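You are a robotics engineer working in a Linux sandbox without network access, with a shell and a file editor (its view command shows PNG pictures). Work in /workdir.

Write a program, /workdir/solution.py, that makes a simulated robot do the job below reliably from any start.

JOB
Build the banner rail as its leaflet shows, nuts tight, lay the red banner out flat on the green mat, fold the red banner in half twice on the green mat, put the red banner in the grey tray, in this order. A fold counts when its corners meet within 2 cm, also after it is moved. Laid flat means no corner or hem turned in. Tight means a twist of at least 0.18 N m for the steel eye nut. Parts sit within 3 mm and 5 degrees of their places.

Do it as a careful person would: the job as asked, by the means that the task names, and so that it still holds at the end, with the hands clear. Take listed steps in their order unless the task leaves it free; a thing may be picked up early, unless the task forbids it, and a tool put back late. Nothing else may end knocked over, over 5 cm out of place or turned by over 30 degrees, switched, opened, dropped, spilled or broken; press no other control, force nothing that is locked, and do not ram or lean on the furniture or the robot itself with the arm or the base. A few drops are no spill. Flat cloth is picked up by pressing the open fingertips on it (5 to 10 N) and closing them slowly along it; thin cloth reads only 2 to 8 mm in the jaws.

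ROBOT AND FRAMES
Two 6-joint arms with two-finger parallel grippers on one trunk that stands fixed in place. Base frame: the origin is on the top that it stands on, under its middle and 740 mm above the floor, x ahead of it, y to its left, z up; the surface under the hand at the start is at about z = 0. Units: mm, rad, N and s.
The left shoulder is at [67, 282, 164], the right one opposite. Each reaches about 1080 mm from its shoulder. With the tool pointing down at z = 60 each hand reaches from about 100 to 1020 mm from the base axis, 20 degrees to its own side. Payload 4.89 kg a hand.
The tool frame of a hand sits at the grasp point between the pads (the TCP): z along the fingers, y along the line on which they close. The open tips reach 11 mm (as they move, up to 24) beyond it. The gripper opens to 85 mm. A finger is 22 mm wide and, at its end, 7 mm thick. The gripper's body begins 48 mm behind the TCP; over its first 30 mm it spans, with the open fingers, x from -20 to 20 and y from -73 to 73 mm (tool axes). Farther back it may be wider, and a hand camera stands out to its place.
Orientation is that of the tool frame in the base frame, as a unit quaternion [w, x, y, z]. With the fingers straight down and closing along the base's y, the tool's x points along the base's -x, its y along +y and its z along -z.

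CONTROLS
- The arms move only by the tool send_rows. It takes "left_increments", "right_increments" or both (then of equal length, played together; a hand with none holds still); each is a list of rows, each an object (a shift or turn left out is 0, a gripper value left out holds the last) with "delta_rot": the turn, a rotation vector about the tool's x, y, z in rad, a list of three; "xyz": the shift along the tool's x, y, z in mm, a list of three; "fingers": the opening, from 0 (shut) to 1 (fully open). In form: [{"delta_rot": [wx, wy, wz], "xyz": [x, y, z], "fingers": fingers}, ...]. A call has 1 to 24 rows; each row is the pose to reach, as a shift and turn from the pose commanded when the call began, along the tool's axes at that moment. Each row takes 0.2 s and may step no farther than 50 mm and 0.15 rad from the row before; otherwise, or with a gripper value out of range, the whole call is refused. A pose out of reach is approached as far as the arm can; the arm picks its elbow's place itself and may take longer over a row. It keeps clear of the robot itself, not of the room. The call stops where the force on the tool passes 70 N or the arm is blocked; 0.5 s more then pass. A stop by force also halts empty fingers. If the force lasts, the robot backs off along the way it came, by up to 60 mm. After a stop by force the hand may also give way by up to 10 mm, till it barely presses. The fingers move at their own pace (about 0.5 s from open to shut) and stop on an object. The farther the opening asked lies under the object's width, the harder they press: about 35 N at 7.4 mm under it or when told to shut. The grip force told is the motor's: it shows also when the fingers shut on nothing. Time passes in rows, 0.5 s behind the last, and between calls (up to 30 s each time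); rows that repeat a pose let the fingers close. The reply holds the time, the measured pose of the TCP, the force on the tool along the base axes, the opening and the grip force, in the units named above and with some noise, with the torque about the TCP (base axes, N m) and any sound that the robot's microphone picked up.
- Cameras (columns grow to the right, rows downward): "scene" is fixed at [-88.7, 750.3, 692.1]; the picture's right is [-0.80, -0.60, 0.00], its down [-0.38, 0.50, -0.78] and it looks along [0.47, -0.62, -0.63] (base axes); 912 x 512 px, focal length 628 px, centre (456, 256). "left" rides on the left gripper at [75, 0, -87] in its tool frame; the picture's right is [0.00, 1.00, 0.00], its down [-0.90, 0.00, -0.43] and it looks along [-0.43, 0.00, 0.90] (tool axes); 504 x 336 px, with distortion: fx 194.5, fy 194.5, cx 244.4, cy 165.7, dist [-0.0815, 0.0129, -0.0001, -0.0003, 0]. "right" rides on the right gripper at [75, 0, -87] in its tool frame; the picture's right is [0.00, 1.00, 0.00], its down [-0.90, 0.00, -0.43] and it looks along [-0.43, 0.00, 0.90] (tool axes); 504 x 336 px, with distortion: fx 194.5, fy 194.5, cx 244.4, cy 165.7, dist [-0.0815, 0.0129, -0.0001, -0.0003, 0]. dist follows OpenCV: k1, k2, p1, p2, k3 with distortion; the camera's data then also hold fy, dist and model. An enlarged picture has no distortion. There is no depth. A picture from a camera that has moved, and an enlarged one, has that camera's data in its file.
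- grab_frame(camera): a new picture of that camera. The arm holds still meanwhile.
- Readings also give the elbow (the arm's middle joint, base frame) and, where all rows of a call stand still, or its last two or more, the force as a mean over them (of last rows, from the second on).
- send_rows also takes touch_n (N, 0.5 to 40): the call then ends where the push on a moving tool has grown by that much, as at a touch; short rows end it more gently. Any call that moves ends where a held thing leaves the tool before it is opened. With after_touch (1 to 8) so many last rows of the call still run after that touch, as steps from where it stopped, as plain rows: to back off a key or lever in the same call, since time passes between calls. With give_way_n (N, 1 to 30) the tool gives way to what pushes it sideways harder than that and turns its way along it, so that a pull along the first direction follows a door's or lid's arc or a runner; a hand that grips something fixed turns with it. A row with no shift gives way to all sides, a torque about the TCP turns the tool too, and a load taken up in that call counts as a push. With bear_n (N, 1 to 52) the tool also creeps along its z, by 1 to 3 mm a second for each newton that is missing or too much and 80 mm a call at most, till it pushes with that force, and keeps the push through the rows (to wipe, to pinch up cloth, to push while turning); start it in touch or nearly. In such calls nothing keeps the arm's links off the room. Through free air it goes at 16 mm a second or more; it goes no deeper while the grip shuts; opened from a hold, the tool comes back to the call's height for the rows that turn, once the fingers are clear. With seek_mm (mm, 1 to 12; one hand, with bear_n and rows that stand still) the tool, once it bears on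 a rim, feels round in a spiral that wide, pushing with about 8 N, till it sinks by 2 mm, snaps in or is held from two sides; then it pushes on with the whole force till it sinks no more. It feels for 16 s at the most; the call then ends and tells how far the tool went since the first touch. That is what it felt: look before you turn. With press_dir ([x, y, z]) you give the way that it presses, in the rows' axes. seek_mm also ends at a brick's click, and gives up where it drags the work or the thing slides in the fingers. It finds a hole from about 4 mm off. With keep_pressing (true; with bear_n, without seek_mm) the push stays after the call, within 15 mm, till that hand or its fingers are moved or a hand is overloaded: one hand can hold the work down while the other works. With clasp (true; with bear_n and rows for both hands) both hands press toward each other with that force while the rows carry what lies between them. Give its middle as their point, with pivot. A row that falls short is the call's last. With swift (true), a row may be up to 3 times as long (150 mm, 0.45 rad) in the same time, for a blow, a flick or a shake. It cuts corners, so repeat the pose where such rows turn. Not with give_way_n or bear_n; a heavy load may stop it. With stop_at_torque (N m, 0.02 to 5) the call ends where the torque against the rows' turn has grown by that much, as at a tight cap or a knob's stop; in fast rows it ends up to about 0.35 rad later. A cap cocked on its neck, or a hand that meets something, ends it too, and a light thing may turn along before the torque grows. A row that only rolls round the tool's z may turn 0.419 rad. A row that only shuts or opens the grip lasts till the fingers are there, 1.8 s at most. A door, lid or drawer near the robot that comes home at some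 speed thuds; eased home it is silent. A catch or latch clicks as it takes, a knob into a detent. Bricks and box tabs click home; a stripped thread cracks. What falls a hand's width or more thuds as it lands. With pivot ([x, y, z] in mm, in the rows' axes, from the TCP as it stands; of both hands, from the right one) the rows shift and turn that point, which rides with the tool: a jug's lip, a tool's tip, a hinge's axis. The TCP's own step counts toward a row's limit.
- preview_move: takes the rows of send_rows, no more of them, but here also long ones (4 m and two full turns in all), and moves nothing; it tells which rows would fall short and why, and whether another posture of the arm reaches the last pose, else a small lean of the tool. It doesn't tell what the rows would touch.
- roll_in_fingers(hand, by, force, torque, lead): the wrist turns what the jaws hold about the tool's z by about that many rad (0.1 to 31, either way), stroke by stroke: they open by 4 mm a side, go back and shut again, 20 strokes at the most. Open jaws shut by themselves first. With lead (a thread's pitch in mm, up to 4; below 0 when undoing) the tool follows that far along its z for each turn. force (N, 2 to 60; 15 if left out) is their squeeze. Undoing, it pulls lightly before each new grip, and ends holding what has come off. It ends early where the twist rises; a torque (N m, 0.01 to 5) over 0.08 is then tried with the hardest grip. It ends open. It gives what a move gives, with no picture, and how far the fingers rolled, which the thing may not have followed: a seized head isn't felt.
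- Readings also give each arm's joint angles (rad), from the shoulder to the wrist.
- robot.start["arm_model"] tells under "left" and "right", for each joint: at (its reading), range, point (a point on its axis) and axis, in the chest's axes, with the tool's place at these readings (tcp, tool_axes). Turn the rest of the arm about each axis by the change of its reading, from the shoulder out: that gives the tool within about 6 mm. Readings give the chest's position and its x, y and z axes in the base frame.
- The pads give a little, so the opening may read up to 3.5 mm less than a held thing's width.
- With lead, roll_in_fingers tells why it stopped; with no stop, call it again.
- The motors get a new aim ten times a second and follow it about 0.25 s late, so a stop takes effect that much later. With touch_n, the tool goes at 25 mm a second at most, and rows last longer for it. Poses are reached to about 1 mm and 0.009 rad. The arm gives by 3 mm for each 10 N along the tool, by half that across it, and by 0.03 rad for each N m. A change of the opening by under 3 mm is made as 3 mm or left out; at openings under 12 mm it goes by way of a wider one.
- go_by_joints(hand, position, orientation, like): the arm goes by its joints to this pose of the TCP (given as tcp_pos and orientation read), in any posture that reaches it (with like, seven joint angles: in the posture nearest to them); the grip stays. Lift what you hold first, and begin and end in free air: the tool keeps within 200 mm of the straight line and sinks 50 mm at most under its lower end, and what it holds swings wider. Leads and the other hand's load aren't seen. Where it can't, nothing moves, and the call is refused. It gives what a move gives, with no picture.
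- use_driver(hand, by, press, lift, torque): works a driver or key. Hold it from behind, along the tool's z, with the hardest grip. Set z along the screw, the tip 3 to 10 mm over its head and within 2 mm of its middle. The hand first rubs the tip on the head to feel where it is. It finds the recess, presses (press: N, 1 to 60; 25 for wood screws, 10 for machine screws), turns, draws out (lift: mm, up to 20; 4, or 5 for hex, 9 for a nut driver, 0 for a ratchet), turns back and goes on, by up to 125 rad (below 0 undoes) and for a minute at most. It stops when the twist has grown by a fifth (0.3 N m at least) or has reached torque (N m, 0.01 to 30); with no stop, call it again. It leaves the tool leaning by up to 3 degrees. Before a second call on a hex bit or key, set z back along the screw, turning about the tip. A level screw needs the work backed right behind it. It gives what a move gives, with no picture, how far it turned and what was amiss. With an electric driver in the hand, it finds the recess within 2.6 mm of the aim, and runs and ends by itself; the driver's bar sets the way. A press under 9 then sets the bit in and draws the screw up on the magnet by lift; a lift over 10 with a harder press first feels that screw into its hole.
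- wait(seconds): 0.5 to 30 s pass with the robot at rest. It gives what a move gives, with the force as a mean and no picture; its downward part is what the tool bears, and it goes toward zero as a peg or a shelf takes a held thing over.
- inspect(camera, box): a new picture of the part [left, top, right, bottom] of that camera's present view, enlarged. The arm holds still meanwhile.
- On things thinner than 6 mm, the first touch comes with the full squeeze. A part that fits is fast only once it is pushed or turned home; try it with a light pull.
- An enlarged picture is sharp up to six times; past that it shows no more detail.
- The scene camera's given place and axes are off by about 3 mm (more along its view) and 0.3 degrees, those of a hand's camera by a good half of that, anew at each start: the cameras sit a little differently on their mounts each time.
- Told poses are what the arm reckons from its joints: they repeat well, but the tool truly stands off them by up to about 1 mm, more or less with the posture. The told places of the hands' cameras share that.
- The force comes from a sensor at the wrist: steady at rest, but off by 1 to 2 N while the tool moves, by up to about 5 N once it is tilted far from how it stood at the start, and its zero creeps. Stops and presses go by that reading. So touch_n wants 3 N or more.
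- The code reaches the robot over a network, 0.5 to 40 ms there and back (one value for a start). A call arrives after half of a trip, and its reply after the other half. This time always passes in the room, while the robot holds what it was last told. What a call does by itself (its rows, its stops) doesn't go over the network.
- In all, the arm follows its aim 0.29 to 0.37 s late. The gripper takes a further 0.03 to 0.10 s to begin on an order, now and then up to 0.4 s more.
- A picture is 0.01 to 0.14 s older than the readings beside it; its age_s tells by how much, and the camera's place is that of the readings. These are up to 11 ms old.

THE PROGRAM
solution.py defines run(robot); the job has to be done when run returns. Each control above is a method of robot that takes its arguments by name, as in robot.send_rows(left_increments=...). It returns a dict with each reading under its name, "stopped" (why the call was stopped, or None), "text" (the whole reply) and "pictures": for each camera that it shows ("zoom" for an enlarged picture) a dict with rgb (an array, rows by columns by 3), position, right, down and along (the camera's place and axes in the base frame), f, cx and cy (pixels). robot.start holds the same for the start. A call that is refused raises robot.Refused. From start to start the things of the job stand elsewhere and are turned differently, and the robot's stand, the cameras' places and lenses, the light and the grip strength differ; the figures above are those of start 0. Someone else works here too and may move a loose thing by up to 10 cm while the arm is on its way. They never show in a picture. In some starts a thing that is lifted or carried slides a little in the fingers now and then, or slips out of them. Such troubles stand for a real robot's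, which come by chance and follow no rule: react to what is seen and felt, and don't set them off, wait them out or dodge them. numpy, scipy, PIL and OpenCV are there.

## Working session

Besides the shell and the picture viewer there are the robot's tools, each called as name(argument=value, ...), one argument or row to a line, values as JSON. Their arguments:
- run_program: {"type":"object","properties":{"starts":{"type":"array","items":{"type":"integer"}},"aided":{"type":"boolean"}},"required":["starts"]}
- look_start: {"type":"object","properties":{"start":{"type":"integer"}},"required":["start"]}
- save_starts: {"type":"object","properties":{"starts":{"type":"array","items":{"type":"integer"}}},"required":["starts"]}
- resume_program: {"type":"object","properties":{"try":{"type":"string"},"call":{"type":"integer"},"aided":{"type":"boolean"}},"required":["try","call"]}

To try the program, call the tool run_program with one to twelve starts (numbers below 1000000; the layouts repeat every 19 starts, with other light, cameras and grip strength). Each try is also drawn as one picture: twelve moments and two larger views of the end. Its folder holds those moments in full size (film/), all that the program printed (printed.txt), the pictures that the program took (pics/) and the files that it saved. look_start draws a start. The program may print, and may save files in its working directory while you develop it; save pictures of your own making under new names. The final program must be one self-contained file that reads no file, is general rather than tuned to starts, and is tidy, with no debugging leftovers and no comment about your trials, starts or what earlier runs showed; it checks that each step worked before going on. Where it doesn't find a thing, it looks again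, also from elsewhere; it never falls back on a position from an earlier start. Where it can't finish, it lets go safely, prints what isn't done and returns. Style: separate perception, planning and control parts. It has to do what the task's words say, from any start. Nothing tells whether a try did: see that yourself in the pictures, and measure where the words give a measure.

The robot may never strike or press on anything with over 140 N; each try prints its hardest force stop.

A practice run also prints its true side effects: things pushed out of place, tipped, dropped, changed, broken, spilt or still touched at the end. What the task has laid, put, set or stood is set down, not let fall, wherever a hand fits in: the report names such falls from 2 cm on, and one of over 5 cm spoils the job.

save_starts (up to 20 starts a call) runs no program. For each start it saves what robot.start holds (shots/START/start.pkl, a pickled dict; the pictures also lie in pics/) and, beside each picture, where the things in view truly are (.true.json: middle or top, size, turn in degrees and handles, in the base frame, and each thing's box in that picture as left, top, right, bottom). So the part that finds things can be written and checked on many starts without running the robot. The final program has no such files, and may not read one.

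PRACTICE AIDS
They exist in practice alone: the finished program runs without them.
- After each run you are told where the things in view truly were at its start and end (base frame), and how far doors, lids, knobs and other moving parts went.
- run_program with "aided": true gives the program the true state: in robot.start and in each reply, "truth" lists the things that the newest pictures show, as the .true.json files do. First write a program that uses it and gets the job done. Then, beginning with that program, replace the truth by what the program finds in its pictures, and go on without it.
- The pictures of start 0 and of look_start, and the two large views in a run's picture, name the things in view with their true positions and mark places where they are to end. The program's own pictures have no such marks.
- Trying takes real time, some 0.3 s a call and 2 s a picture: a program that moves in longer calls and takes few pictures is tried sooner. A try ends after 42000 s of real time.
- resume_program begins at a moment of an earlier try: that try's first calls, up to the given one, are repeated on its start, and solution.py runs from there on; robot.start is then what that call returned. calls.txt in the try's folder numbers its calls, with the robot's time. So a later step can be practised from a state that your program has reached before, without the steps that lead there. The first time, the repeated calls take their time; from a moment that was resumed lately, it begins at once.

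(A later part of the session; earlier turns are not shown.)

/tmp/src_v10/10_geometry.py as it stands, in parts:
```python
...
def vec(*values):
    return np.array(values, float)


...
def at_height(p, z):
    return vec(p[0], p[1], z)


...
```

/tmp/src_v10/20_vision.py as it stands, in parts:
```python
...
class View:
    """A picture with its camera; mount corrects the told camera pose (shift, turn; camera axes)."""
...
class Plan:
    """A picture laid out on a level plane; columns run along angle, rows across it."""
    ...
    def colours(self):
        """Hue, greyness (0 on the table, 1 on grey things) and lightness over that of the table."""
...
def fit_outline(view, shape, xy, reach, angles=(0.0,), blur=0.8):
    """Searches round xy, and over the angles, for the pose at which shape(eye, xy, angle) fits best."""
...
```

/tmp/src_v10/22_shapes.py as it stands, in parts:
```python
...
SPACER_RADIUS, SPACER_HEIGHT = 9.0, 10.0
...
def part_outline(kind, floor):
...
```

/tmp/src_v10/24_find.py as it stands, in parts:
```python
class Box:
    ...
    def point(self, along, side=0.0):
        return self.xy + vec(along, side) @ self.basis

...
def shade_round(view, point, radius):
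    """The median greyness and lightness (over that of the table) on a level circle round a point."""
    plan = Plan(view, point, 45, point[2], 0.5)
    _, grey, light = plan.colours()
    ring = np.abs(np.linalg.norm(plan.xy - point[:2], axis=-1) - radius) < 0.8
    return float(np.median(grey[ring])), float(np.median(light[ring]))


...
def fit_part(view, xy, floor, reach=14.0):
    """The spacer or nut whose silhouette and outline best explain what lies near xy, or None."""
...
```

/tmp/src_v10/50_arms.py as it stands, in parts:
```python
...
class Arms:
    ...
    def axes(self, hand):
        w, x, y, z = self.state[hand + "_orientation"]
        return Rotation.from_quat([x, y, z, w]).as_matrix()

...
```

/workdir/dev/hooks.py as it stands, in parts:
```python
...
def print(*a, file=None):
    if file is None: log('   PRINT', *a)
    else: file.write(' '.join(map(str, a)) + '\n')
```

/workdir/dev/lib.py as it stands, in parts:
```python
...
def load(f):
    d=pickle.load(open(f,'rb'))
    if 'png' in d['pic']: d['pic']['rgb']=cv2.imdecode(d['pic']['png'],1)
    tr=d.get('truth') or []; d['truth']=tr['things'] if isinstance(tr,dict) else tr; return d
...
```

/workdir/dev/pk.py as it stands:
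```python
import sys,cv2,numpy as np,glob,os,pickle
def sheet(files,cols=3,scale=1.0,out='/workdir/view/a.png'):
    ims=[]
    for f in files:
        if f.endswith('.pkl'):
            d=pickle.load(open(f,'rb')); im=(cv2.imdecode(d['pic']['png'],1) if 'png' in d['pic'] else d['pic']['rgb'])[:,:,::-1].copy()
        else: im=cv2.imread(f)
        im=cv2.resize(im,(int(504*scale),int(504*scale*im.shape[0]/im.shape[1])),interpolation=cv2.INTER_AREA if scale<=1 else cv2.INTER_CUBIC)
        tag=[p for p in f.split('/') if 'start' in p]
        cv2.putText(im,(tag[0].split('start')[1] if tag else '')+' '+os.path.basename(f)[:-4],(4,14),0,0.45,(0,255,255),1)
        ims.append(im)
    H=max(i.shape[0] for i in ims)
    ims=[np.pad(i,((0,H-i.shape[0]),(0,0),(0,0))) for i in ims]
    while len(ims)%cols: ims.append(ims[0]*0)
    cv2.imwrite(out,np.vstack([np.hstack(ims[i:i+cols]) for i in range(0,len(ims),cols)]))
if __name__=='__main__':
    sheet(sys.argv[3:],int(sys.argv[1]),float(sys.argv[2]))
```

View /workdir/runs/065_start1001/film.png

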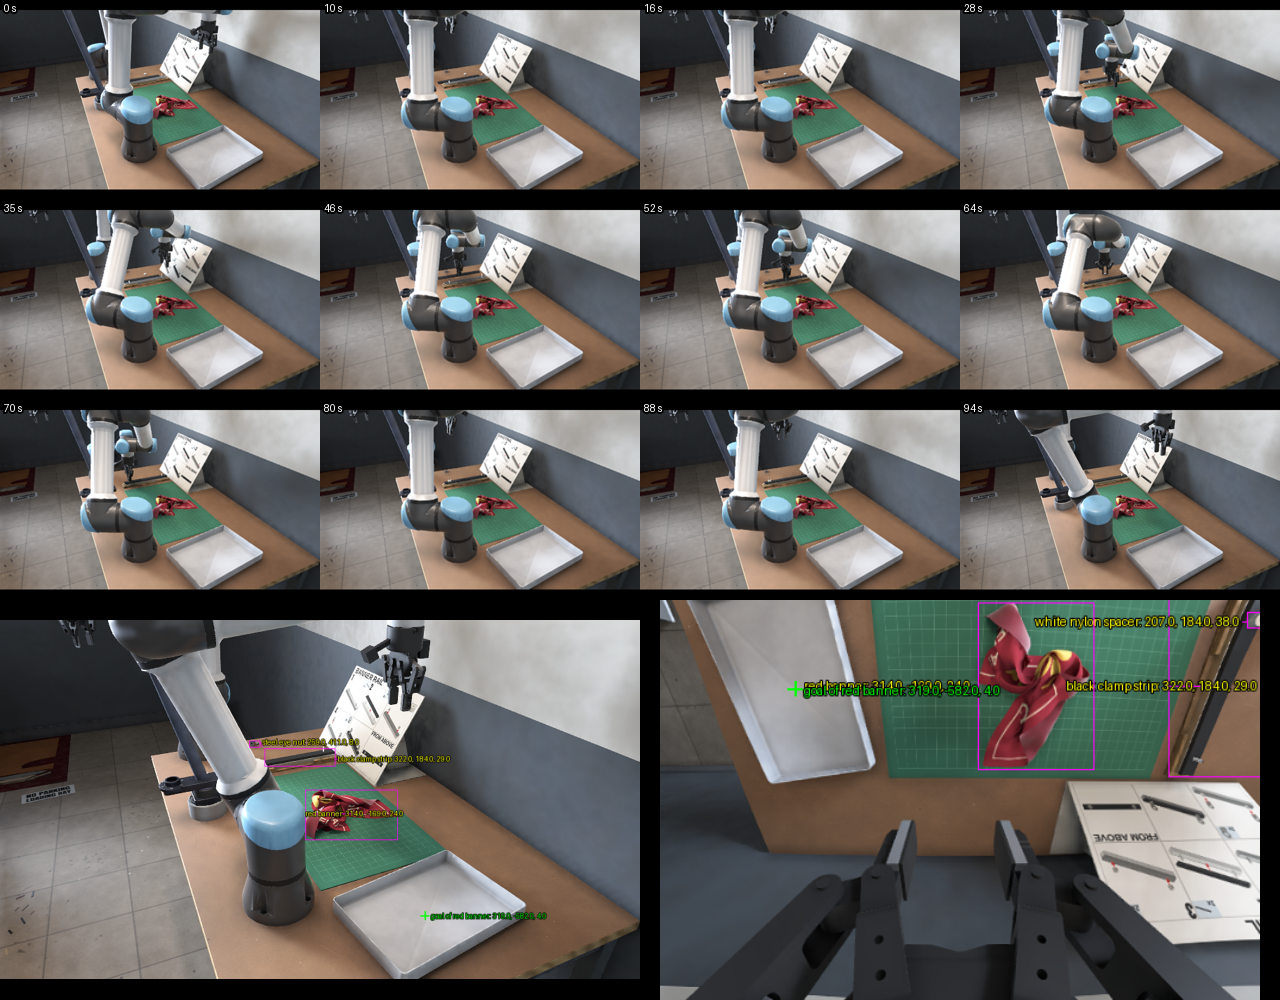

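```bash
cd /workdir; ls runs/065_start1001/pics/*.png | tail -22; python dev/pk.py 3 1 runs/065_start1001/pics/00{0_left,4_right,6_zoom,7_zoom,8_zoom}.png runs/065_start1001/pics/01{4,5,6}_zoom.png $(ls runs/065_start1001/pics/*_zoom.png | tail -7); cat src/24_find.py src/52_eyes.py
```

```text
runs/065_start1001/pics/064_zoom.png
runs/065_start1001/pics/068_zoom.png
runs/065_start1001/pics/081_zoom.png
runs/065_start1001/pics/083_zoom.png
runs/065_start1001/pics/084_zoom.png
runs/065_start1001/pics/085_zoom.png
runs/065_start1001/pics/087_zoom.png
runs/065_start1001/pics/089_zoom.png
runs/065_start1001/pics/090_zoom.png
runs/065_start1001/pics/091_zoom.png
runs/065_start1001/pics/092_zoom.png
runs/065_start1001/pics/093_zoom.png
runs/065_start1001/pics/095_zoom.png
runs/065_start1001/pics/096_zoom.png
runs/065_start1001/pics/097_zoom.png
runs/065_start1001/pics/098_zoom.png
runs/065_start1001/pics/101_zoom.png
runs/065_start1001/pics/102_zoom.png
runs/065_start1001/pics/103_zoom.png
runs/065_start1001/pics/105_zoom.png
runs/065_start1001/pics/106_zoom.png
runs/065_start1001/pics/107_zoom.png


class Box:
    """A level rectangle: centre, heading of its long side and size."""

    def __init__(self, xy, angle, size):
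        self.xy, self.angle, self.size = np.asarray(xy, float), angle, np.asarray(size, float)
        self.basis = np.array([direction(angle), across(direction(angle))])

    def point(self, along, side=0.0):
        return self.xy + vec(along, side) @ self.basis

    def local(self, points):
        return (np.asarray(points, float)[..., :2] - self.xy) @ self.basis.T

    def outside(self, points):
        """How far the points lie outside; below 0 within."""
        return (np.abs(self.local(points)) - self.size / 2).max(-1)


def box_round(plan, mask):
    (x, y), size, degrees = cv2.minAreaRect(np.argwhere(mask)[:, ::-1].astype(np.float32))
    angle = heading(plan.basis[0]) + math.radians(degrees) + (math.pi / 2 if size[0] < size[1] else 0)
    return Box(plan.point((x, y)), wrap(angle, math.pi), (vec(max(size), min(size)) + 1) * plan.pitch)


def find_mat(views):
    plans = [Plan(view, vec(380, 0), vec(450, 700), MAT_TOP, 2.0) for view in views]
    green = np.any([plan.seen & (plan.colours()[0] < -0.4) for plan in plans], 0)
    green = largest(morph(morph(green, cv2.MORPH_CLOSE, 2), cv2.MORPH_OPEN, 3))
    if green.any():
        box = box_round(plans[0], green)
        if np.abs(box.size - MAT_SIZE).max() < 25:
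            return Box(box.xy, wrap(box.angle - math.pi / 2, math.pi) + math.pi / 2, MAT_SIZE)
    return None


def find_leaflet(view, mat):
    """The ground under the leaflet's stand, which rises from the box's near side; None if unseen."""
    plan = Plan(view, mat.xy + vec(250, 250), vec(200, 400), 0.0, 2.0)
    hues, grey, light = plan.colours()
    paper = morph(plan.seen & (grey > 0.5) & (light > 0.2) & (np.abs(hues) < 0.3), cv2.MORPH_CLOSE, 4)
    paper = largest(morph(paper, cv2.MORPH_OPEN, 11))
    rows = np.flatnonzero(paper.any(1))
    if len(rows) < 60:
        return None
    front = plan.point(np.c_[paper.argmax(1)[rows], rows])
    front = front[front[:, 0] < np.percentile(front[:, 0], 30) + 15]
    dx, dy, x, y = cv2.fitLine(front.astype(np.float32), cv2.DIST_L1, 0, 0.01, 0.01).ravel()
    edge = Box((x, y), wrap(math.atan2(dy, dx) - math.pi / 2, math.pi) + math.pi / 2, (0, 0))
    span = edge.local(front)[:, 0]
    return Box(edge.point((span.max() + span.min()) / 2, -LEAFLET_DEPTH / 2), edge.angle,
               (np.ptp(span) + 20, LEAFLET_DEPTH))


def find_bar(views, z, size, bright):
    """The best match for a long grey bar, bright or dark, whose top lies at this height."""
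    pitch, total, count = 2.5, 0.0, 0.0
    for view in views:
        plan = Plan(view, vec(330, 150), 560, z, pitch)
        hues, grey, light = plan.colours()
        match = np.clip(2.5 * grey - 0.9, 0, 1) * (np.abs(hues) < 0.3) * ((light > 0.22) == bright)
        total, count = total + match * plan.seen, count + plan.seen
    image = np.where(count > 0, total / np.maximum(count, 1), 0.5).astype(np.float32)
    middle, (length, width) = image.shape[0] // 2, np.round(size / pitch).astype(int)
    best = (0.0, None)
    for degrees in np.arange(-90, 90, 1.5):
        spin = cv2.getRotationMatrix2D((middle, middle), degrees, 1)
        turned = cv2.warpAffine(image, spin, image.shape)
        flank, gap = cv2.blur(turned, (length + 1, 3)), width // 2 + 5
        scores = cv2.blur(turned, (length + 1, width | 1)) - np.maximum(np.roll(flank, gap, 0), np.roll(flank, -gap, 0))
        if scores.max() > best[0]:
            xy = plan.point(cv2.invertAffineTransform(spin) @ np.r_[peak(scores), 1])
            best = (scores.max(), Box(xy, math.radians(degrees), size))
    return best[1] if best[0] > 0.5 else None


def find_strip(views):
    """The loose strip, lying flat or standing on an edge, or None."""
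    for kind, z, width in (("strip", STRIP_THICKNESS, STRIP_SIZE[1]), ("standing strip", 20.0, 15.0)):
        bar = find_bar(views, z, vec(STRIP_SIZE[0], width), False)
        if bar:
            return Sighting(bar.xy, bar.angle, 1.0, kind)
    return None


def find_specks(view, centre, half, covered, posts):
    """Places of small things that stand out from the table or the mat, clear of covered boxes and of posts."""
    plan = Plan(view, centre, half, 6.0, 1.0)
    hues, grey, light = plan.colours()
    mat, table = hues < -0.4, (np.abs(hues) < 0.25) & (np.abs(grey) < 0.3)
    ground = morph(plan.seen & (mat | table), cv2.MORPH_OPEN, 4)
    banner = morph(morph(hues > 0.35, cv2.MORPH_OPEN, 4), cv2.MORPH_DILATE, 8)
    inside = morph(hull(ground), cv2.MORPH_ERODE, 3) & ~banner
    for box in covered:
        inside &= box.outside(plan.xy) > 0
    for base in ARM_BASE.values():
        inside &= np.linalg.norm(plan.xy - base, axis=-1) > 85
    for top in posts:
        shadow = np.zeros(inside.shape, np.uint8)
        cv2.line(shadow, *map(tuple, plan.cast([at_height(top, RAIL_TOP), top]).tolist()), 1, 44)
        inside &= shadow == 0
    odd = morph(inside & (grey > 0.35) & (np.abs(hues) < 0.3), cv2.MORPH_OPEN, 1)
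    labels, _ = ndimage.label(morph(odd, cv2.MORPH_CLOSE, 4))
    specks = []
    for index, window in enumerate(ndimage.find_objects(labels), 1):
        pixels = np.argwhere(labels[window] == index)[:, ::-1] + (window[1].start, window[0].start)
        size = sorted(cv2.minAreaRect(pixels.astype(np.float32))[1])
        if len(pixels) > 70 and size[0] > 7 and 12 < size[1] < 60:
            specks.append(plan.point(pixels.mean(0)))
    return specks


def shade_round(view, point, radius):
    """The median greyness and lightness (over that of the table) on a level circle round a point."""
    plan = Plan(view, point, 45, point[2], 0.5)
    _, grey, light = plan.colours()
    ring = np.abs(np.linalg.norm(plan.xy - point[:2], axis=-1) - radius) < 0.8
    return float(np.median(grey[ring])), float(np.median(light[ring]))


def is_white(view, part):
    top = at_height(part.xy, part.floor + (SPACER_HEIGHT if part.kind == "flat spacer" else 2 * SPACER_RADIUS))
    grey, light = shade_round(view, top, 6.0 if part.kind == "flat spacer" else 2.5)
    return grey > 0.4 and light > 0.35


PART_PERIODS = {"flat spacer": 0.0, "tipped spacer": math.pi, "lying nut": 2 * math.pi, "standing nut": math.pi}


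def fit_part(view, xy, floor, reach=14.0):
    """The spacer or nut whose silhouette and outline best explain what lies near xy, or None."""
    plan = Plan(view, xy, reach + 32, floor + 8, 0.6)
    hues, grey, _ = plan.colours()
    odd = (np.clip(2 * grey - 0.3, 0, 1) * np.clip((0.55 - np.abs(hues)) / 0.2, 0, 1) * plan.seen).astype(np.float32)
    evidence, cut = 1.4 * odd - 0.4, int(reach / plan.pitch)
    found = []
    for kind, period in PART_PERIODS.items():
        leads = []
        for angle in np.arange(0, period + 0.01, 0.15):
            pattern = part_silhouette(plan, kind, xy, angle, floor)[cut:-cut, cut:-cut]
            scores = cv2.matchTemplate(evidence, pattern, cv2.TM_CCORR) / math.sqrt(pattern.sum() * 400) * plan.pitch
            leads.append((scores.max(), angle, *(xy + (peak(scores) - cut) * plan.pitch)))
        cover, angle, x, y = max(leads)
        angles = angle + vec(-0.15, 0, 0.15) if period else (0.0,)
        seen = fit_outline(view, part_outline(kind, floor), vec(x, y), 2.5, angles, 0.8)
        seen.kind, seen.floor = kind, floor
        merit = seen.score + 0.5 * cover
        if seen.score > 0.25 and merit > 0.37 and ("nut" in kind or is_white(view, seen)):
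            found.append((merit, seen))
    return max(found, key=lambda entry: entry[0])[1] if found else None

# ======================================================================================
# Control: looking round
# ======================================================================================

class Eyes:
    """Takes pictures with the hand cameras."""

    def __init__(self, arms):
        self.arms = arms
        self.mount = {hand: np.zeros(6) for hand in HANDS}
        self.sample = {hand: (self.whole(hand), arms.position(hand), arms.axes(hand)) for hand in HANDS}

    def whole(self, hand):
        return View(self.arms.call("grab_frame", camera=hand)["pictures"][hand], self.mount[hand])

    def pixels_of(self, hand, points):
        """Where points lie in the hand camera's present view."""
        view, position, axes = self.sample[hand]
        return view.project((points - self.arms.position(hand)) @ self.arms.axes(hand) @ axes.T + position)

    def enlarge(self, hand, points):
        pixels = self.pixels_of(hand, np.array(points, float))
        size = np.array(self.sample[hand][0].rgb.shape[1::-1])
        low = np.clip(pixels.min(0), 0, size - 40)
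        high = np.clip(pixels.max(0), low + 30, size)
        picture = self.arms.call("inspect", camera=hand, box=[*low.tolist(), *high.tolist()])["pictures"]["zoom"]
        return View(picture, self.mount[hand])

    def area(self, hand, centre, half, z=0.0):
        return self.enlarge(hand, [at_height(centre + half * vec(i, j), z) for i in (-1, 1) for j in (-1, 1)])

    def spot(self, hand, point, radius):
        return self.enlarge(hand, circle(point, UP, radius, radius / 2)[:, :3])


PART_RADII = {"flat spacer": 9.0, "tipped spacer": 11.0, "lying nut": 20.0, "standing nut": 15.0}


class Scene:
    """What has been seen on the table; posts are the tops of mounted nuts, missed the grasps that failed."""

    def __init__(self):
        self.mat = self.rail = self.strip = self.leaflet = self.tray = self.overview = None
        self.parts, self.studs, self.posts, self.missed = [], [], [], []

    def floor_at(self, xy):
        return MAT_TOP if self.mat.outside(xy) < 0 else 0.0

    def covered(self):
        """The ground that the rail in its cradle and the loose strip take up."""
        boxes = [Box(self.rail.xy, self.rail.angle, RAIL_SIZE + (16, 16))] if self.rail else []
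        return boxes + ([Box(self.strip.xy, self.strip.angle, STRIP_SIZE)] if self.strip else [])

    def hand_room(self, position, axes, opening):
        """How far a hand that stands on the table stays from the leaflet, the finished rail and the tray's rim."""
        body, tips = (position + points @ axes.T for points in (HAND_CORNERS, fingertip_corners(opening + 16)))
        gaps = [leaflet_clearance(self.leaflet, position, axes), body[:, 2].min() - MAT_TOP]
        if self.rail:
            cradle = self.covered()[0]
            gaps += [np.maximum(cradle.outside(body), body[:, 2] - 85).min(), cradle.outside(tips).min()]
        if self.tray:
            gaps += [np.maximum(self.tray.outside(body), body[:, 2] - TRAY_RIM).min() - 4,
                     max(self.tray.outside(tips).min(), -self.tray.outside(tips).max() - 4)]
        return min(gaps)

    def ground_room(self, points):
        """How far points on the table lie from what stands round the mat."""
        boxes = self.covered() + [box for box in (self.leaflet, self.tray) if box]
        return np.min([box.outside(points) for box in boxes], 0)

    def rail_is_clear_of(self, part):
        return self.rail is None or self.rail.outside(part.xy) > 0

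    def room_at(self, points, wanted):
        """How far the points are from all things but the wanted one."""
        gaps = [box.outside(points).min() for box in self.covered() if norm(box.xy - wanted.xy) > 10]
        gaps += [np.linalg.norm(points[:, :2] - part.xy, axis=1).min() - PART_RADII[part.kind]
                 for part in self.parts if norm(part.xy - wanted.xy) > 15]
        return min(gaps, default=100.0)

    def forget(self, xy):
        self.parts = [part for part in self.parts if norm(part.xy - xy) > 22]

    def note(self, part):
        self.forget(part.xy)
        self.parts.append(part)

    def free_spot(self, size):
        """A bare box on the mat, as near to the rail as can be; its long side lies across the mat."""
        plan = Plan(self.overview, self.mat.xy, MAT_SIZE / 2, MAT_TOP, 3.0, self.mat.angle)
        taken = plan.xy[morph(plan.colours()[0] > 0.2, cv2.MORPH_OPEN, 1)]
        taken = np.vstack([taken.reshape(-1, 2)] + [part.xy for part in self.parts])
        spots = []
        for along in np.arange(-220, 221, 20):
            for side in (0, 40, -40, 80, -80) if size[0] < 150 else (0,):
                box = Box(self.mat.point(along, side), self.mat.angle - math.pi / 2, size)
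                room = min([30.0, *box.outside(taken)])
                reach = min(reach_margin(hand, at_height(box.xy, 30), TOOL_DOWN) for hand in HANDS)
                spots.append((norm(box.xy - self.rail.xy) - 20 * room - 5 * min(reach, 40), box))
        return min(spots, key=lambda spot: spot[0])[1]
```

View /workdir/view/a.png

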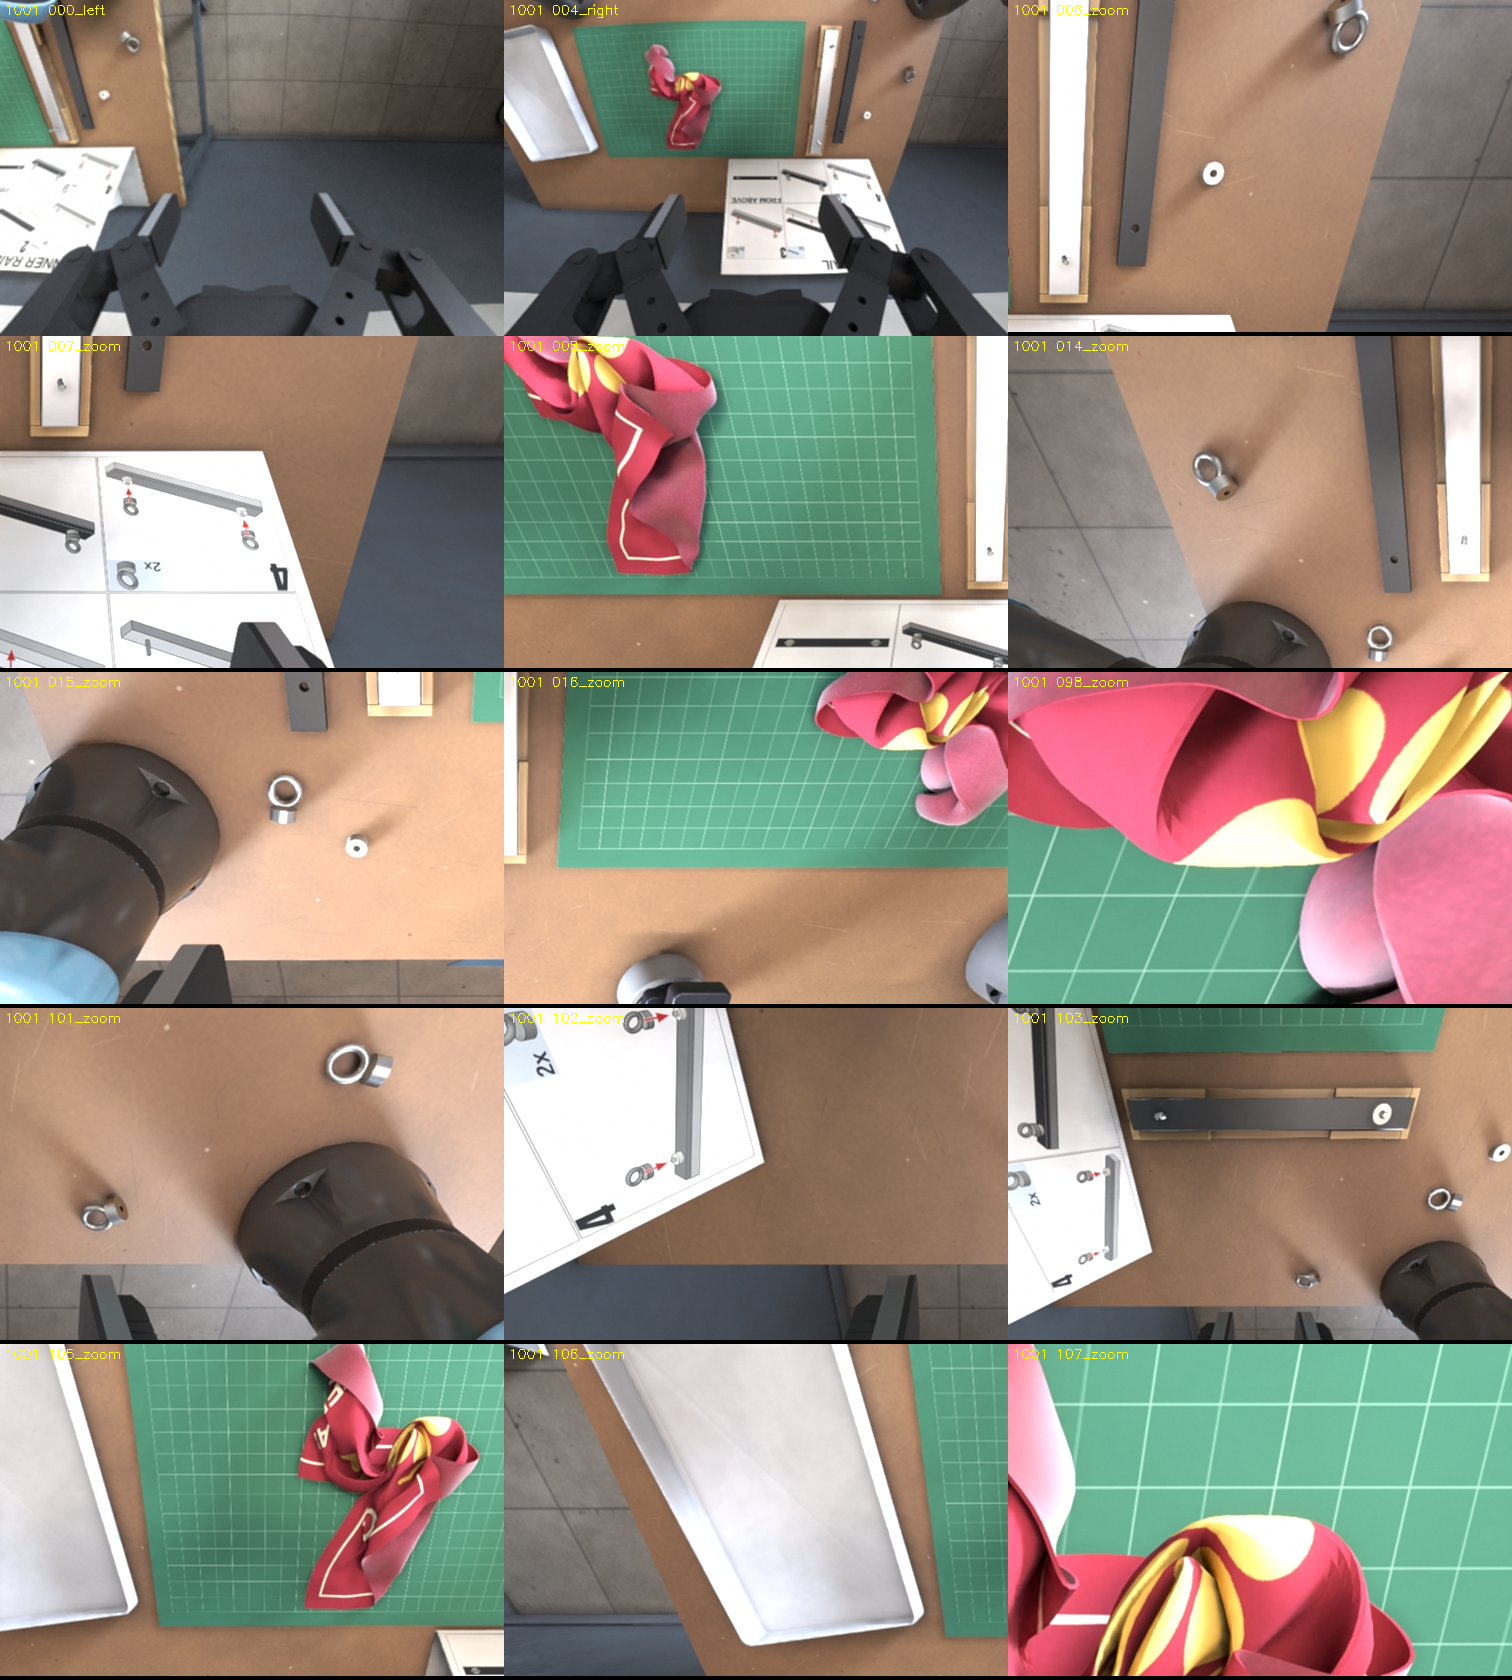

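```bash
cd /workdir; cat runs/065_start1001/pics/015_zoom.json; echo; cat src/20_vision.py | sed -n 1,140p; cat >> dev/lib.py <<'E'
def loadpng(f):
    p=json.load(open(f[:-4]+'.json')); p['rgb']=cv2.imread(f)[:,:,::-1].copy(); return p
def viewpng(f): return View(loadpng(f),np.zeros(6))
E
python dev/pk.py 4 0.75 runs/065_start1001/pics/0{17,18,19,20,21,89,90,91,92,93,95,96,97}_zoom.png
```

```text
{"position": [318.2, 169.2, 435.1], "right": [-0.0013, -1.0, 0.0026], "down": [-0.8286, 0.0025, 0.5597], "along": [-0.5597, -0.0015, -0.8286], "f": 581.8, "cx": 419.4, "cy": 184.9, "age_s": 0.045}

# ======================================================================================
# Perception: cameras, top views and outline fitting
# ======================================================================================

FINGER_LINE = 0.13
TABLE_WARMTH, WARMTH_SPAN = 0.43, 0.48


def hue(rgb):
    """About 0 for grey and for the table, below -0.5 for the mat, above 0.3 for the banner."""
    logs = np.log(rgb.astype(np.float32) + 4)
    return logs[..., 0] + logs[..., 2] - 2 * logs[..., 1]


def warmth(rgb):
    logs = np.log(rgb.astype(np.float32) + 4)
    return logs[..., 0] - logs[..., 2]


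def lightness(rgb):
    return np.log(rgb.astype(np.float32).mean(-1) + 4)


def disc(radius):
    size = 2 * max(1, int(round(radius))) + 1
    return cv2.getStructuringElement(cv2.MORPH_ELLIPSE, (size, size))


def morph(mask, operation, radius):
    return cv2.morphologyEx(mask.astype(np.uint8), operation, disc(radius)) > 0


def largest(mask):
    labels, count = ndimage.label(mask)
    return labels == 1 + np.bincount(labels.ravel(), minlength=2)[1:].argmax() if count else mask


def hull(mask):
    filled = np.zeros(mask.shape, np.uint8)
    if mask.any():
        cv2.fillConvexPoly(filled, cv2.convexHull(np.argwhere(mask)[:, ::-1].astype(np.int32)), 1)
    return filled > 0


class View:
    """A picture with its camera; mount corrects the told camera pose (shift, turn; camera axes)."""

    def __init__(self, picture, mount=np.zeros(6)):
        self.picture = picture
        self.rgb = np.asarray(picture["rgb"])[:, :, :3]
        told = np.array([picture["right"], picture["down"], picture["along"]], float).T
        self.eye = np.array(picture["position"], float) + told @ mount[:3]
        self.axes = told @ turn(mount[3:])
        self.focal = vec(picture["f"], picture.get("fy", picture["f"]))
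        self.centre = vec(picture["cx"], picture["cy"]) - 0.5
        self.radial = np.array(picture.get("dist", [0, 0]), float)[:2]
        self.tensors = {}

    def project(self, points):
        local = (np.asarray(points, float) - self.eye) @ self.axes
        xy = local[..., :2] / np.maximum(local[..., 2:], 1.0)
        r2 = np.minimum((xy ** 2).sum(-1, keepdims=True), 9.0)
        return xy * (1 + self.radial[0] * r2 + self.radial[1] * r2 ** 2) * self.focal + self.centre

    def scale(self, point):
        """Pixels to a millimetre at this point."""
        return self.focal[0] / max(1.0, (np.asarray(point, float) - self.eye) @ self.axes[:, 2])

    def shows(self, pixels, past_fingers=False):
        """Which pixels lie in the picture, and as a rule above the hand's own fingers."""
        height, width = self.rgb.shape[:2]
        bottom = height - 1 if past_fingers else min(height - 1, self.centre[1] + FINGER_LINE * self.focal[1])
        return (pixels[..., 0] >= 1) & (pixels[..., 0] <= width - 2) & (pixels[..., 1] >= 1) & (pixels[..., 1] <= bottom - 1)

    def edge_strength(self, pixels, normals, blur):
        """How clearly (0 to 1) the picture has an edge across the normals at these pixels."""
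        blur = round(blur, 1)
        if blur not in self.tensors:
            image = np.log(self.rgb.astype(np.float32) + 25.0)
            gx, gy = (ndimage.gaussian_filter(image, (blur, blur, 0), order=order) * (2.5 * blur)
                      for order in ((0, 1, 0), (1, 0, 0)))
            self.tensors[blur] = [(a * b).mean(2) for a, b in ((gx, gx), (gx, gy), (gy, gy))]
        where = [pixels[..., 1], pixels[..., 0]]
        xx, xy, yy = (ndimage.map_coordinates(t, where, order=1) for t in self.tensors[blur])
        nx, ny = normals[..., 0], normals[..., 1]
        over = np.maximum(xx * nx * nx + 2 * xy * nx * ny + yy * ny * ny, 0)
        strength = np.maximum(np.sqrt(over) - np.sqrt(np.maximum(xx + yy - over, 0)), 0)
        return strength / (strength + 0.15)


class Plan:
    """A picture laid out on a level plane; columns run along angle, rows across it."""

    def __init__(self, view, centre, half, z, pitch, angle=0.0):
        self.view, self.z, self.pitch = view, z, pitch
        self.basis = np.array([direction(angle), across(direction(angle))])
        count = np.round(np.ones(2) * half / pitch).astype(int)
        self.origin = np.asarray(centre[:2], float) - (count * pitch) @ self.basis
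        self.xy = self.point(np.stack(np.meshgrid(*(np.arange(2 * n + 1) for n in count)), -1))
        pixels = view.project(np.dstack([self.xy, np.full(self.xy.shape[:2], z)])).astype(np.float32)
        shrink = pitch * view.scale(at_height(centre, z))
        source = cv2.GaussianBlur(view.rgb, (0, 0), 0.4 * shrink) if shrink > 1.5 else view.rgb
        self.rgb = cv2.remap(source, pixels[..., 0], pixels[..., 1], cv2.INTER_LINEAR,
                             borderMode=cv2.BORDER_REPLICATE)
        self.seen = view.shows(pixels)

    def colours(self):
        """Hue, greyness (0 on the table, 1 on grey things) and lightness over that of the table."""
        rgb = cv2.GaussianBlur(self.rgb, (0, 0), 0.7)
        hues, warm, light = hue(rgb), warmth(rgb), lightness(rgb)
        table = self.seen & (np.abs(hues) < 0.2) & (np.abs(warm - TABLE_WARMTH) < 0.2)
        if table.sum() < 200:
            return hues, (TABLE_WARMTH - warm) / WARMTH_SPAN, light - np.median(light)
        return (hues - np.median(hues[table]), (np.median(warm[table]) - warm) / WARMTH_SPAN,
                light - np.median(light[table]))

    def point(self, pixels):
        return self.origin + (np.asarray(pixels, float) * self.pitch) @ self.basis

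    def pixel(self, points):
        return (np.asarray(points, float)[..., :2] - self.origin) @ self.basis.T / self.pitch

    def cast(self, points):
        """The pixels at which points above or below the plane appear."""
        rays = np.asarray(points, float) - self.view.eye
        ground = self.view.eye + rays * (self.z - self.view.eye[2]) / rays[..., 2:]
        return np.round(self.pixel(ground)).astype(np.int32)


def arc(centre, u, v, angles):
    """Points and tangents of a circle spanned by the radii u and v."""
    c, s = np.cos(angles)[:, None], np.sin(angles)[:, None]
    return np.hstack([centre + c * u + s * v, (c * v - s * u) / norm(u)])


def line(a, b, gap=1.0):
    shares = np.linspace(0.05, 0.95, max(2, int(norm(b - a) / gap)))[:, None]
    return np.hstack([a + shares * (b - a), np.tile(unit(b - a), (len(shares), 1))])
```

View /workdir/view/a.png

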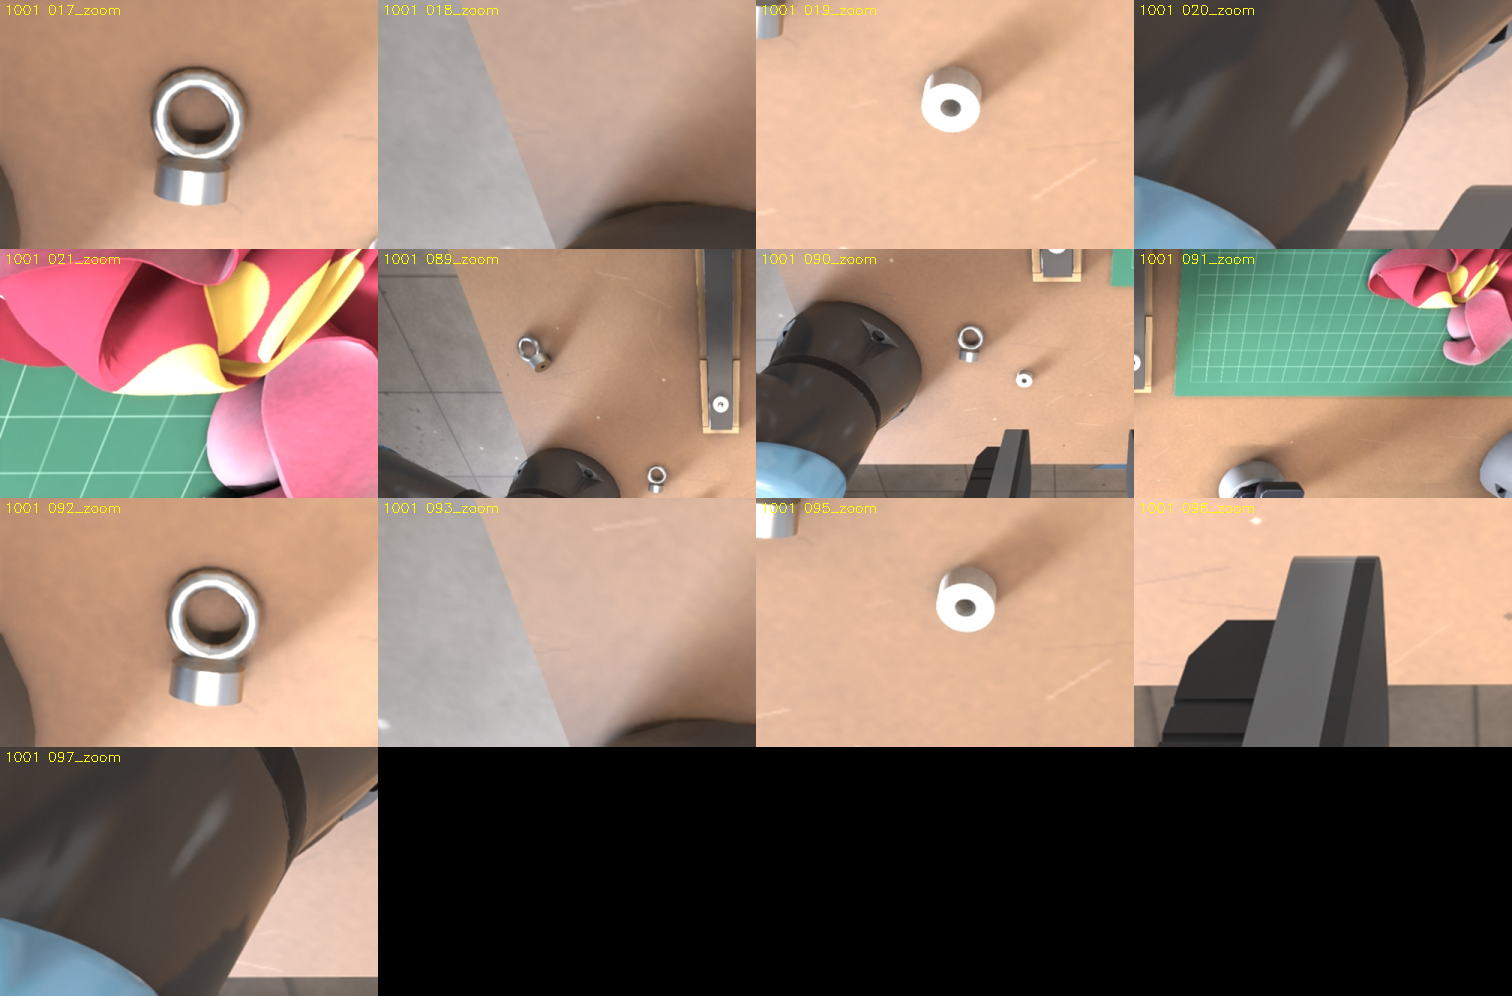

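```bash
cd /workdir; cat > dev/w1.py <<'E'
exec(open('/workdir/dev/lib.py').read())
for n in ('019','095'):
    v=viewpng('/workdir/runs/065_start1001/pics/%s_zoom.png'%n)
    ray=v.axes@vec((252-v.centre[0])/v.focal[0],(135-v.centre[1])/v.focal[1],1); xy=(v.eye+ray*(8-v.eye[2])/ray[2])[:2]
    seen=fit_outline(v,part_outline('flat spacer',0),xy,8,(0.,),0.8)
    print(xy,seen.xy,seen.score,shade_round(v,at_height(seen.xy,SPACER_HEIGHT),6.0),fit_part(v,xy,0) and fit_part(v,xy,0).kind)
E
python dev/w1.py
python - <<'E'
import re
f='/workdir/src/24_find.py'; s=open(f).read()
s=s.replace('''    """The median greyness and lightness (over that of the table) on a level circle round a point."""
    plan = Plan(view, point, 45, point[2], 0.5)
    _, grey, light = plan.colours()
''','''    """The median greyness and lightness (over that of the table) on a level circle round a point.

    What is overexposed is lighter than it reads.
    """
    plan = Plan(view, point, 45, point[2], 0.5)
    _, grey, light = plan.colours()
    light = light + 0.3 * np.clip((plan.rgb.min(-1) - 230.0) / 15, 0, 1)
''')
open(f,'w').write(s)
E
python dev/w1.py
```

```text
[ 41.39 224.97] [ 40.26 223.24] 0.5445743436042211 (0.8194665312767029, 0.2370753288269043) None
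[ 41.83 229.99] [ 40.02 223.59] 0.5732554651093514 (0.8270641565322876, 0.2993326187133789) None
[ 41.39 224.97] [ 40.26 223.24] 0.5445743436042211 (0.8194665312767029, 0.5370753288269043) flat spacer
[ 41.83 229.99] [ 40.02 223.59] 0.5732554651093514 (0.8270641565322876, 0.599332618713379) flat spacer
```

```bash
cd /workdir; L=""; for s in 1002 1004 1008; do P=runs/065_start$s/pics; ls $P/*.png | tail -9 | tr '\n' ' '; echo; L="$L $(ls $P/*.png | tail -9 | sed -n '1p;2p;3p;9p')"; done; python dev/pk.py 4 0.85 $L
```

```text
runs/065_start1002/pics/815_zoom.png runs/065_start1002/pics/817_zoom.png runs/065_start1002/pics/825_zoom.png runs/065_start1002/pics/830_zoom.png runs/065_start1002/pics/836_zoom.png runs/065_start1002/pics/838_right.png runs/065_start1002/pics/840_zoom.png runs/065_start1002/pics/851_right.png runs/065_start1002/pics/855_zoom.png 
runs/065_start1004/pics/357_zoom.png runs/065_start1004/pics/360_zoom.png runs/065_start1004/pics/368_zoom.png runs/065_start1004/pics/374_zoom.png runs/065_start1004/pics/380_zoom.png runs/065_start1004/pics/382_right.png runs/065_start1004/pics/384_zoom.png runs/065_start1004/pics/395_right.png runs/065_start1004/pics/399_zoom.png 
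runs/065_start1008/pics/936_zoom.png runs/065_start1008/pics/938_zoom.png runs/065_start1008/pics/947_zoom.png runs/065_start1008/pics/952_zoom.png runs/065_start1008/pics/958_zoom.png runs/065_start1008/pics/960_right.png runs/065_start1008/pics/962_zoom.png runs/065_start1008/pics/972_right.png runs/065_start1008/pics/976_zoom.png 
```

View /workdir/view/a.png

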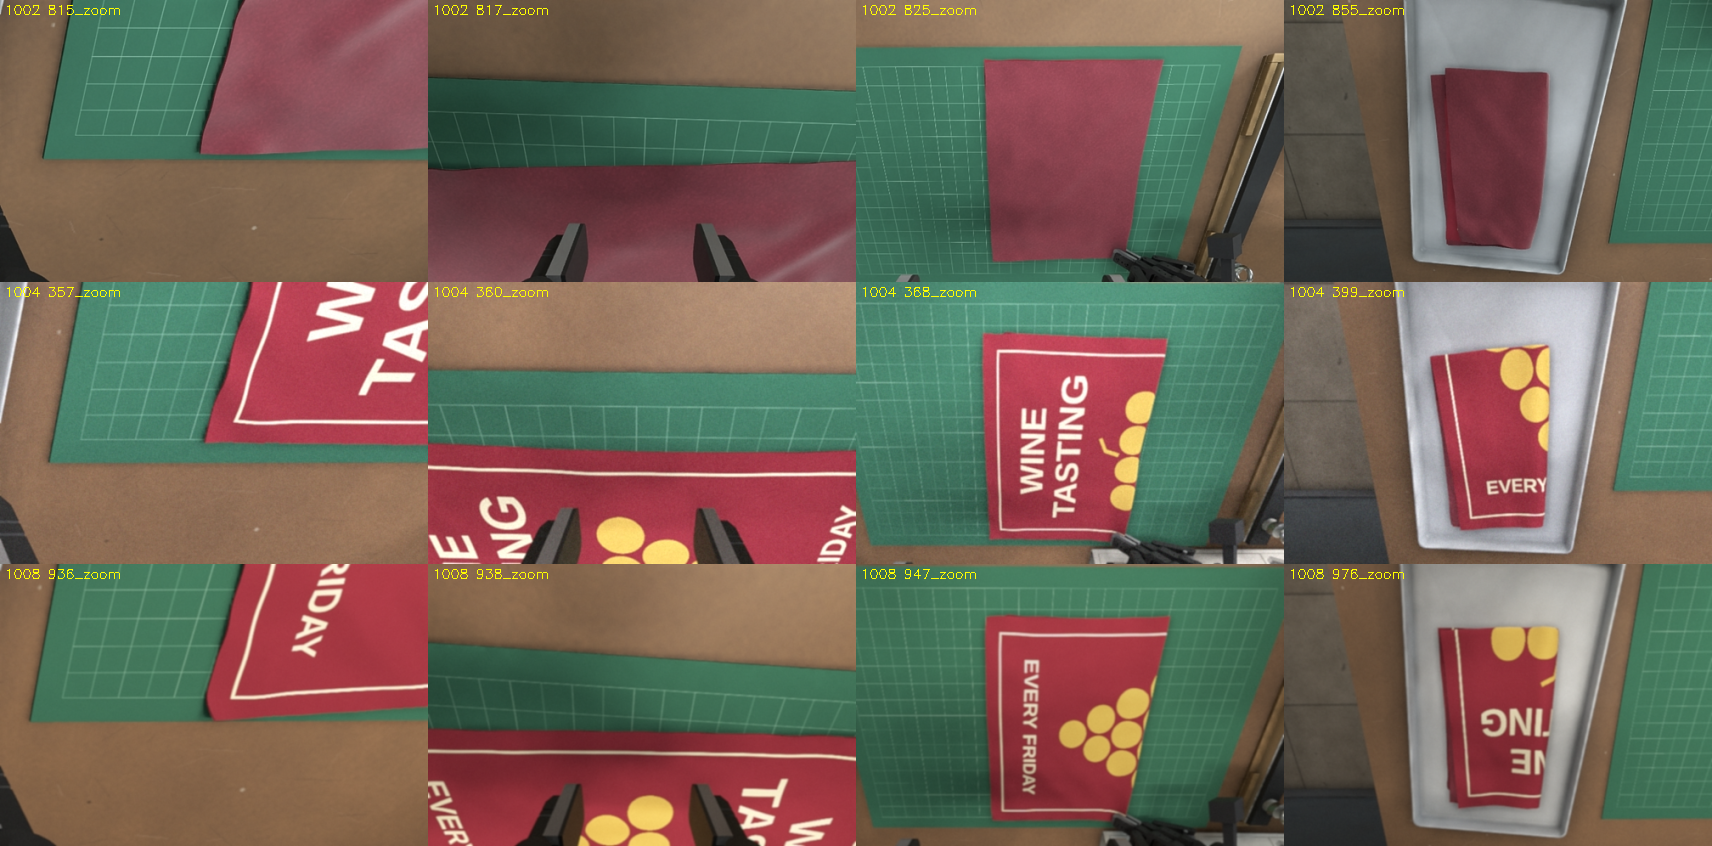

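```bash
cd /workdir; L=""; for s in 1002 1004 1008; do P=runs/065_start$s/pics; L="$L $(ls $P/*.png | tail -13 | sed -n '2p;3p;4p;5p;8p;9p;11p;13p')"; done; python dev/pk.py 4 0.85 $L
```

```text
(no output)
```

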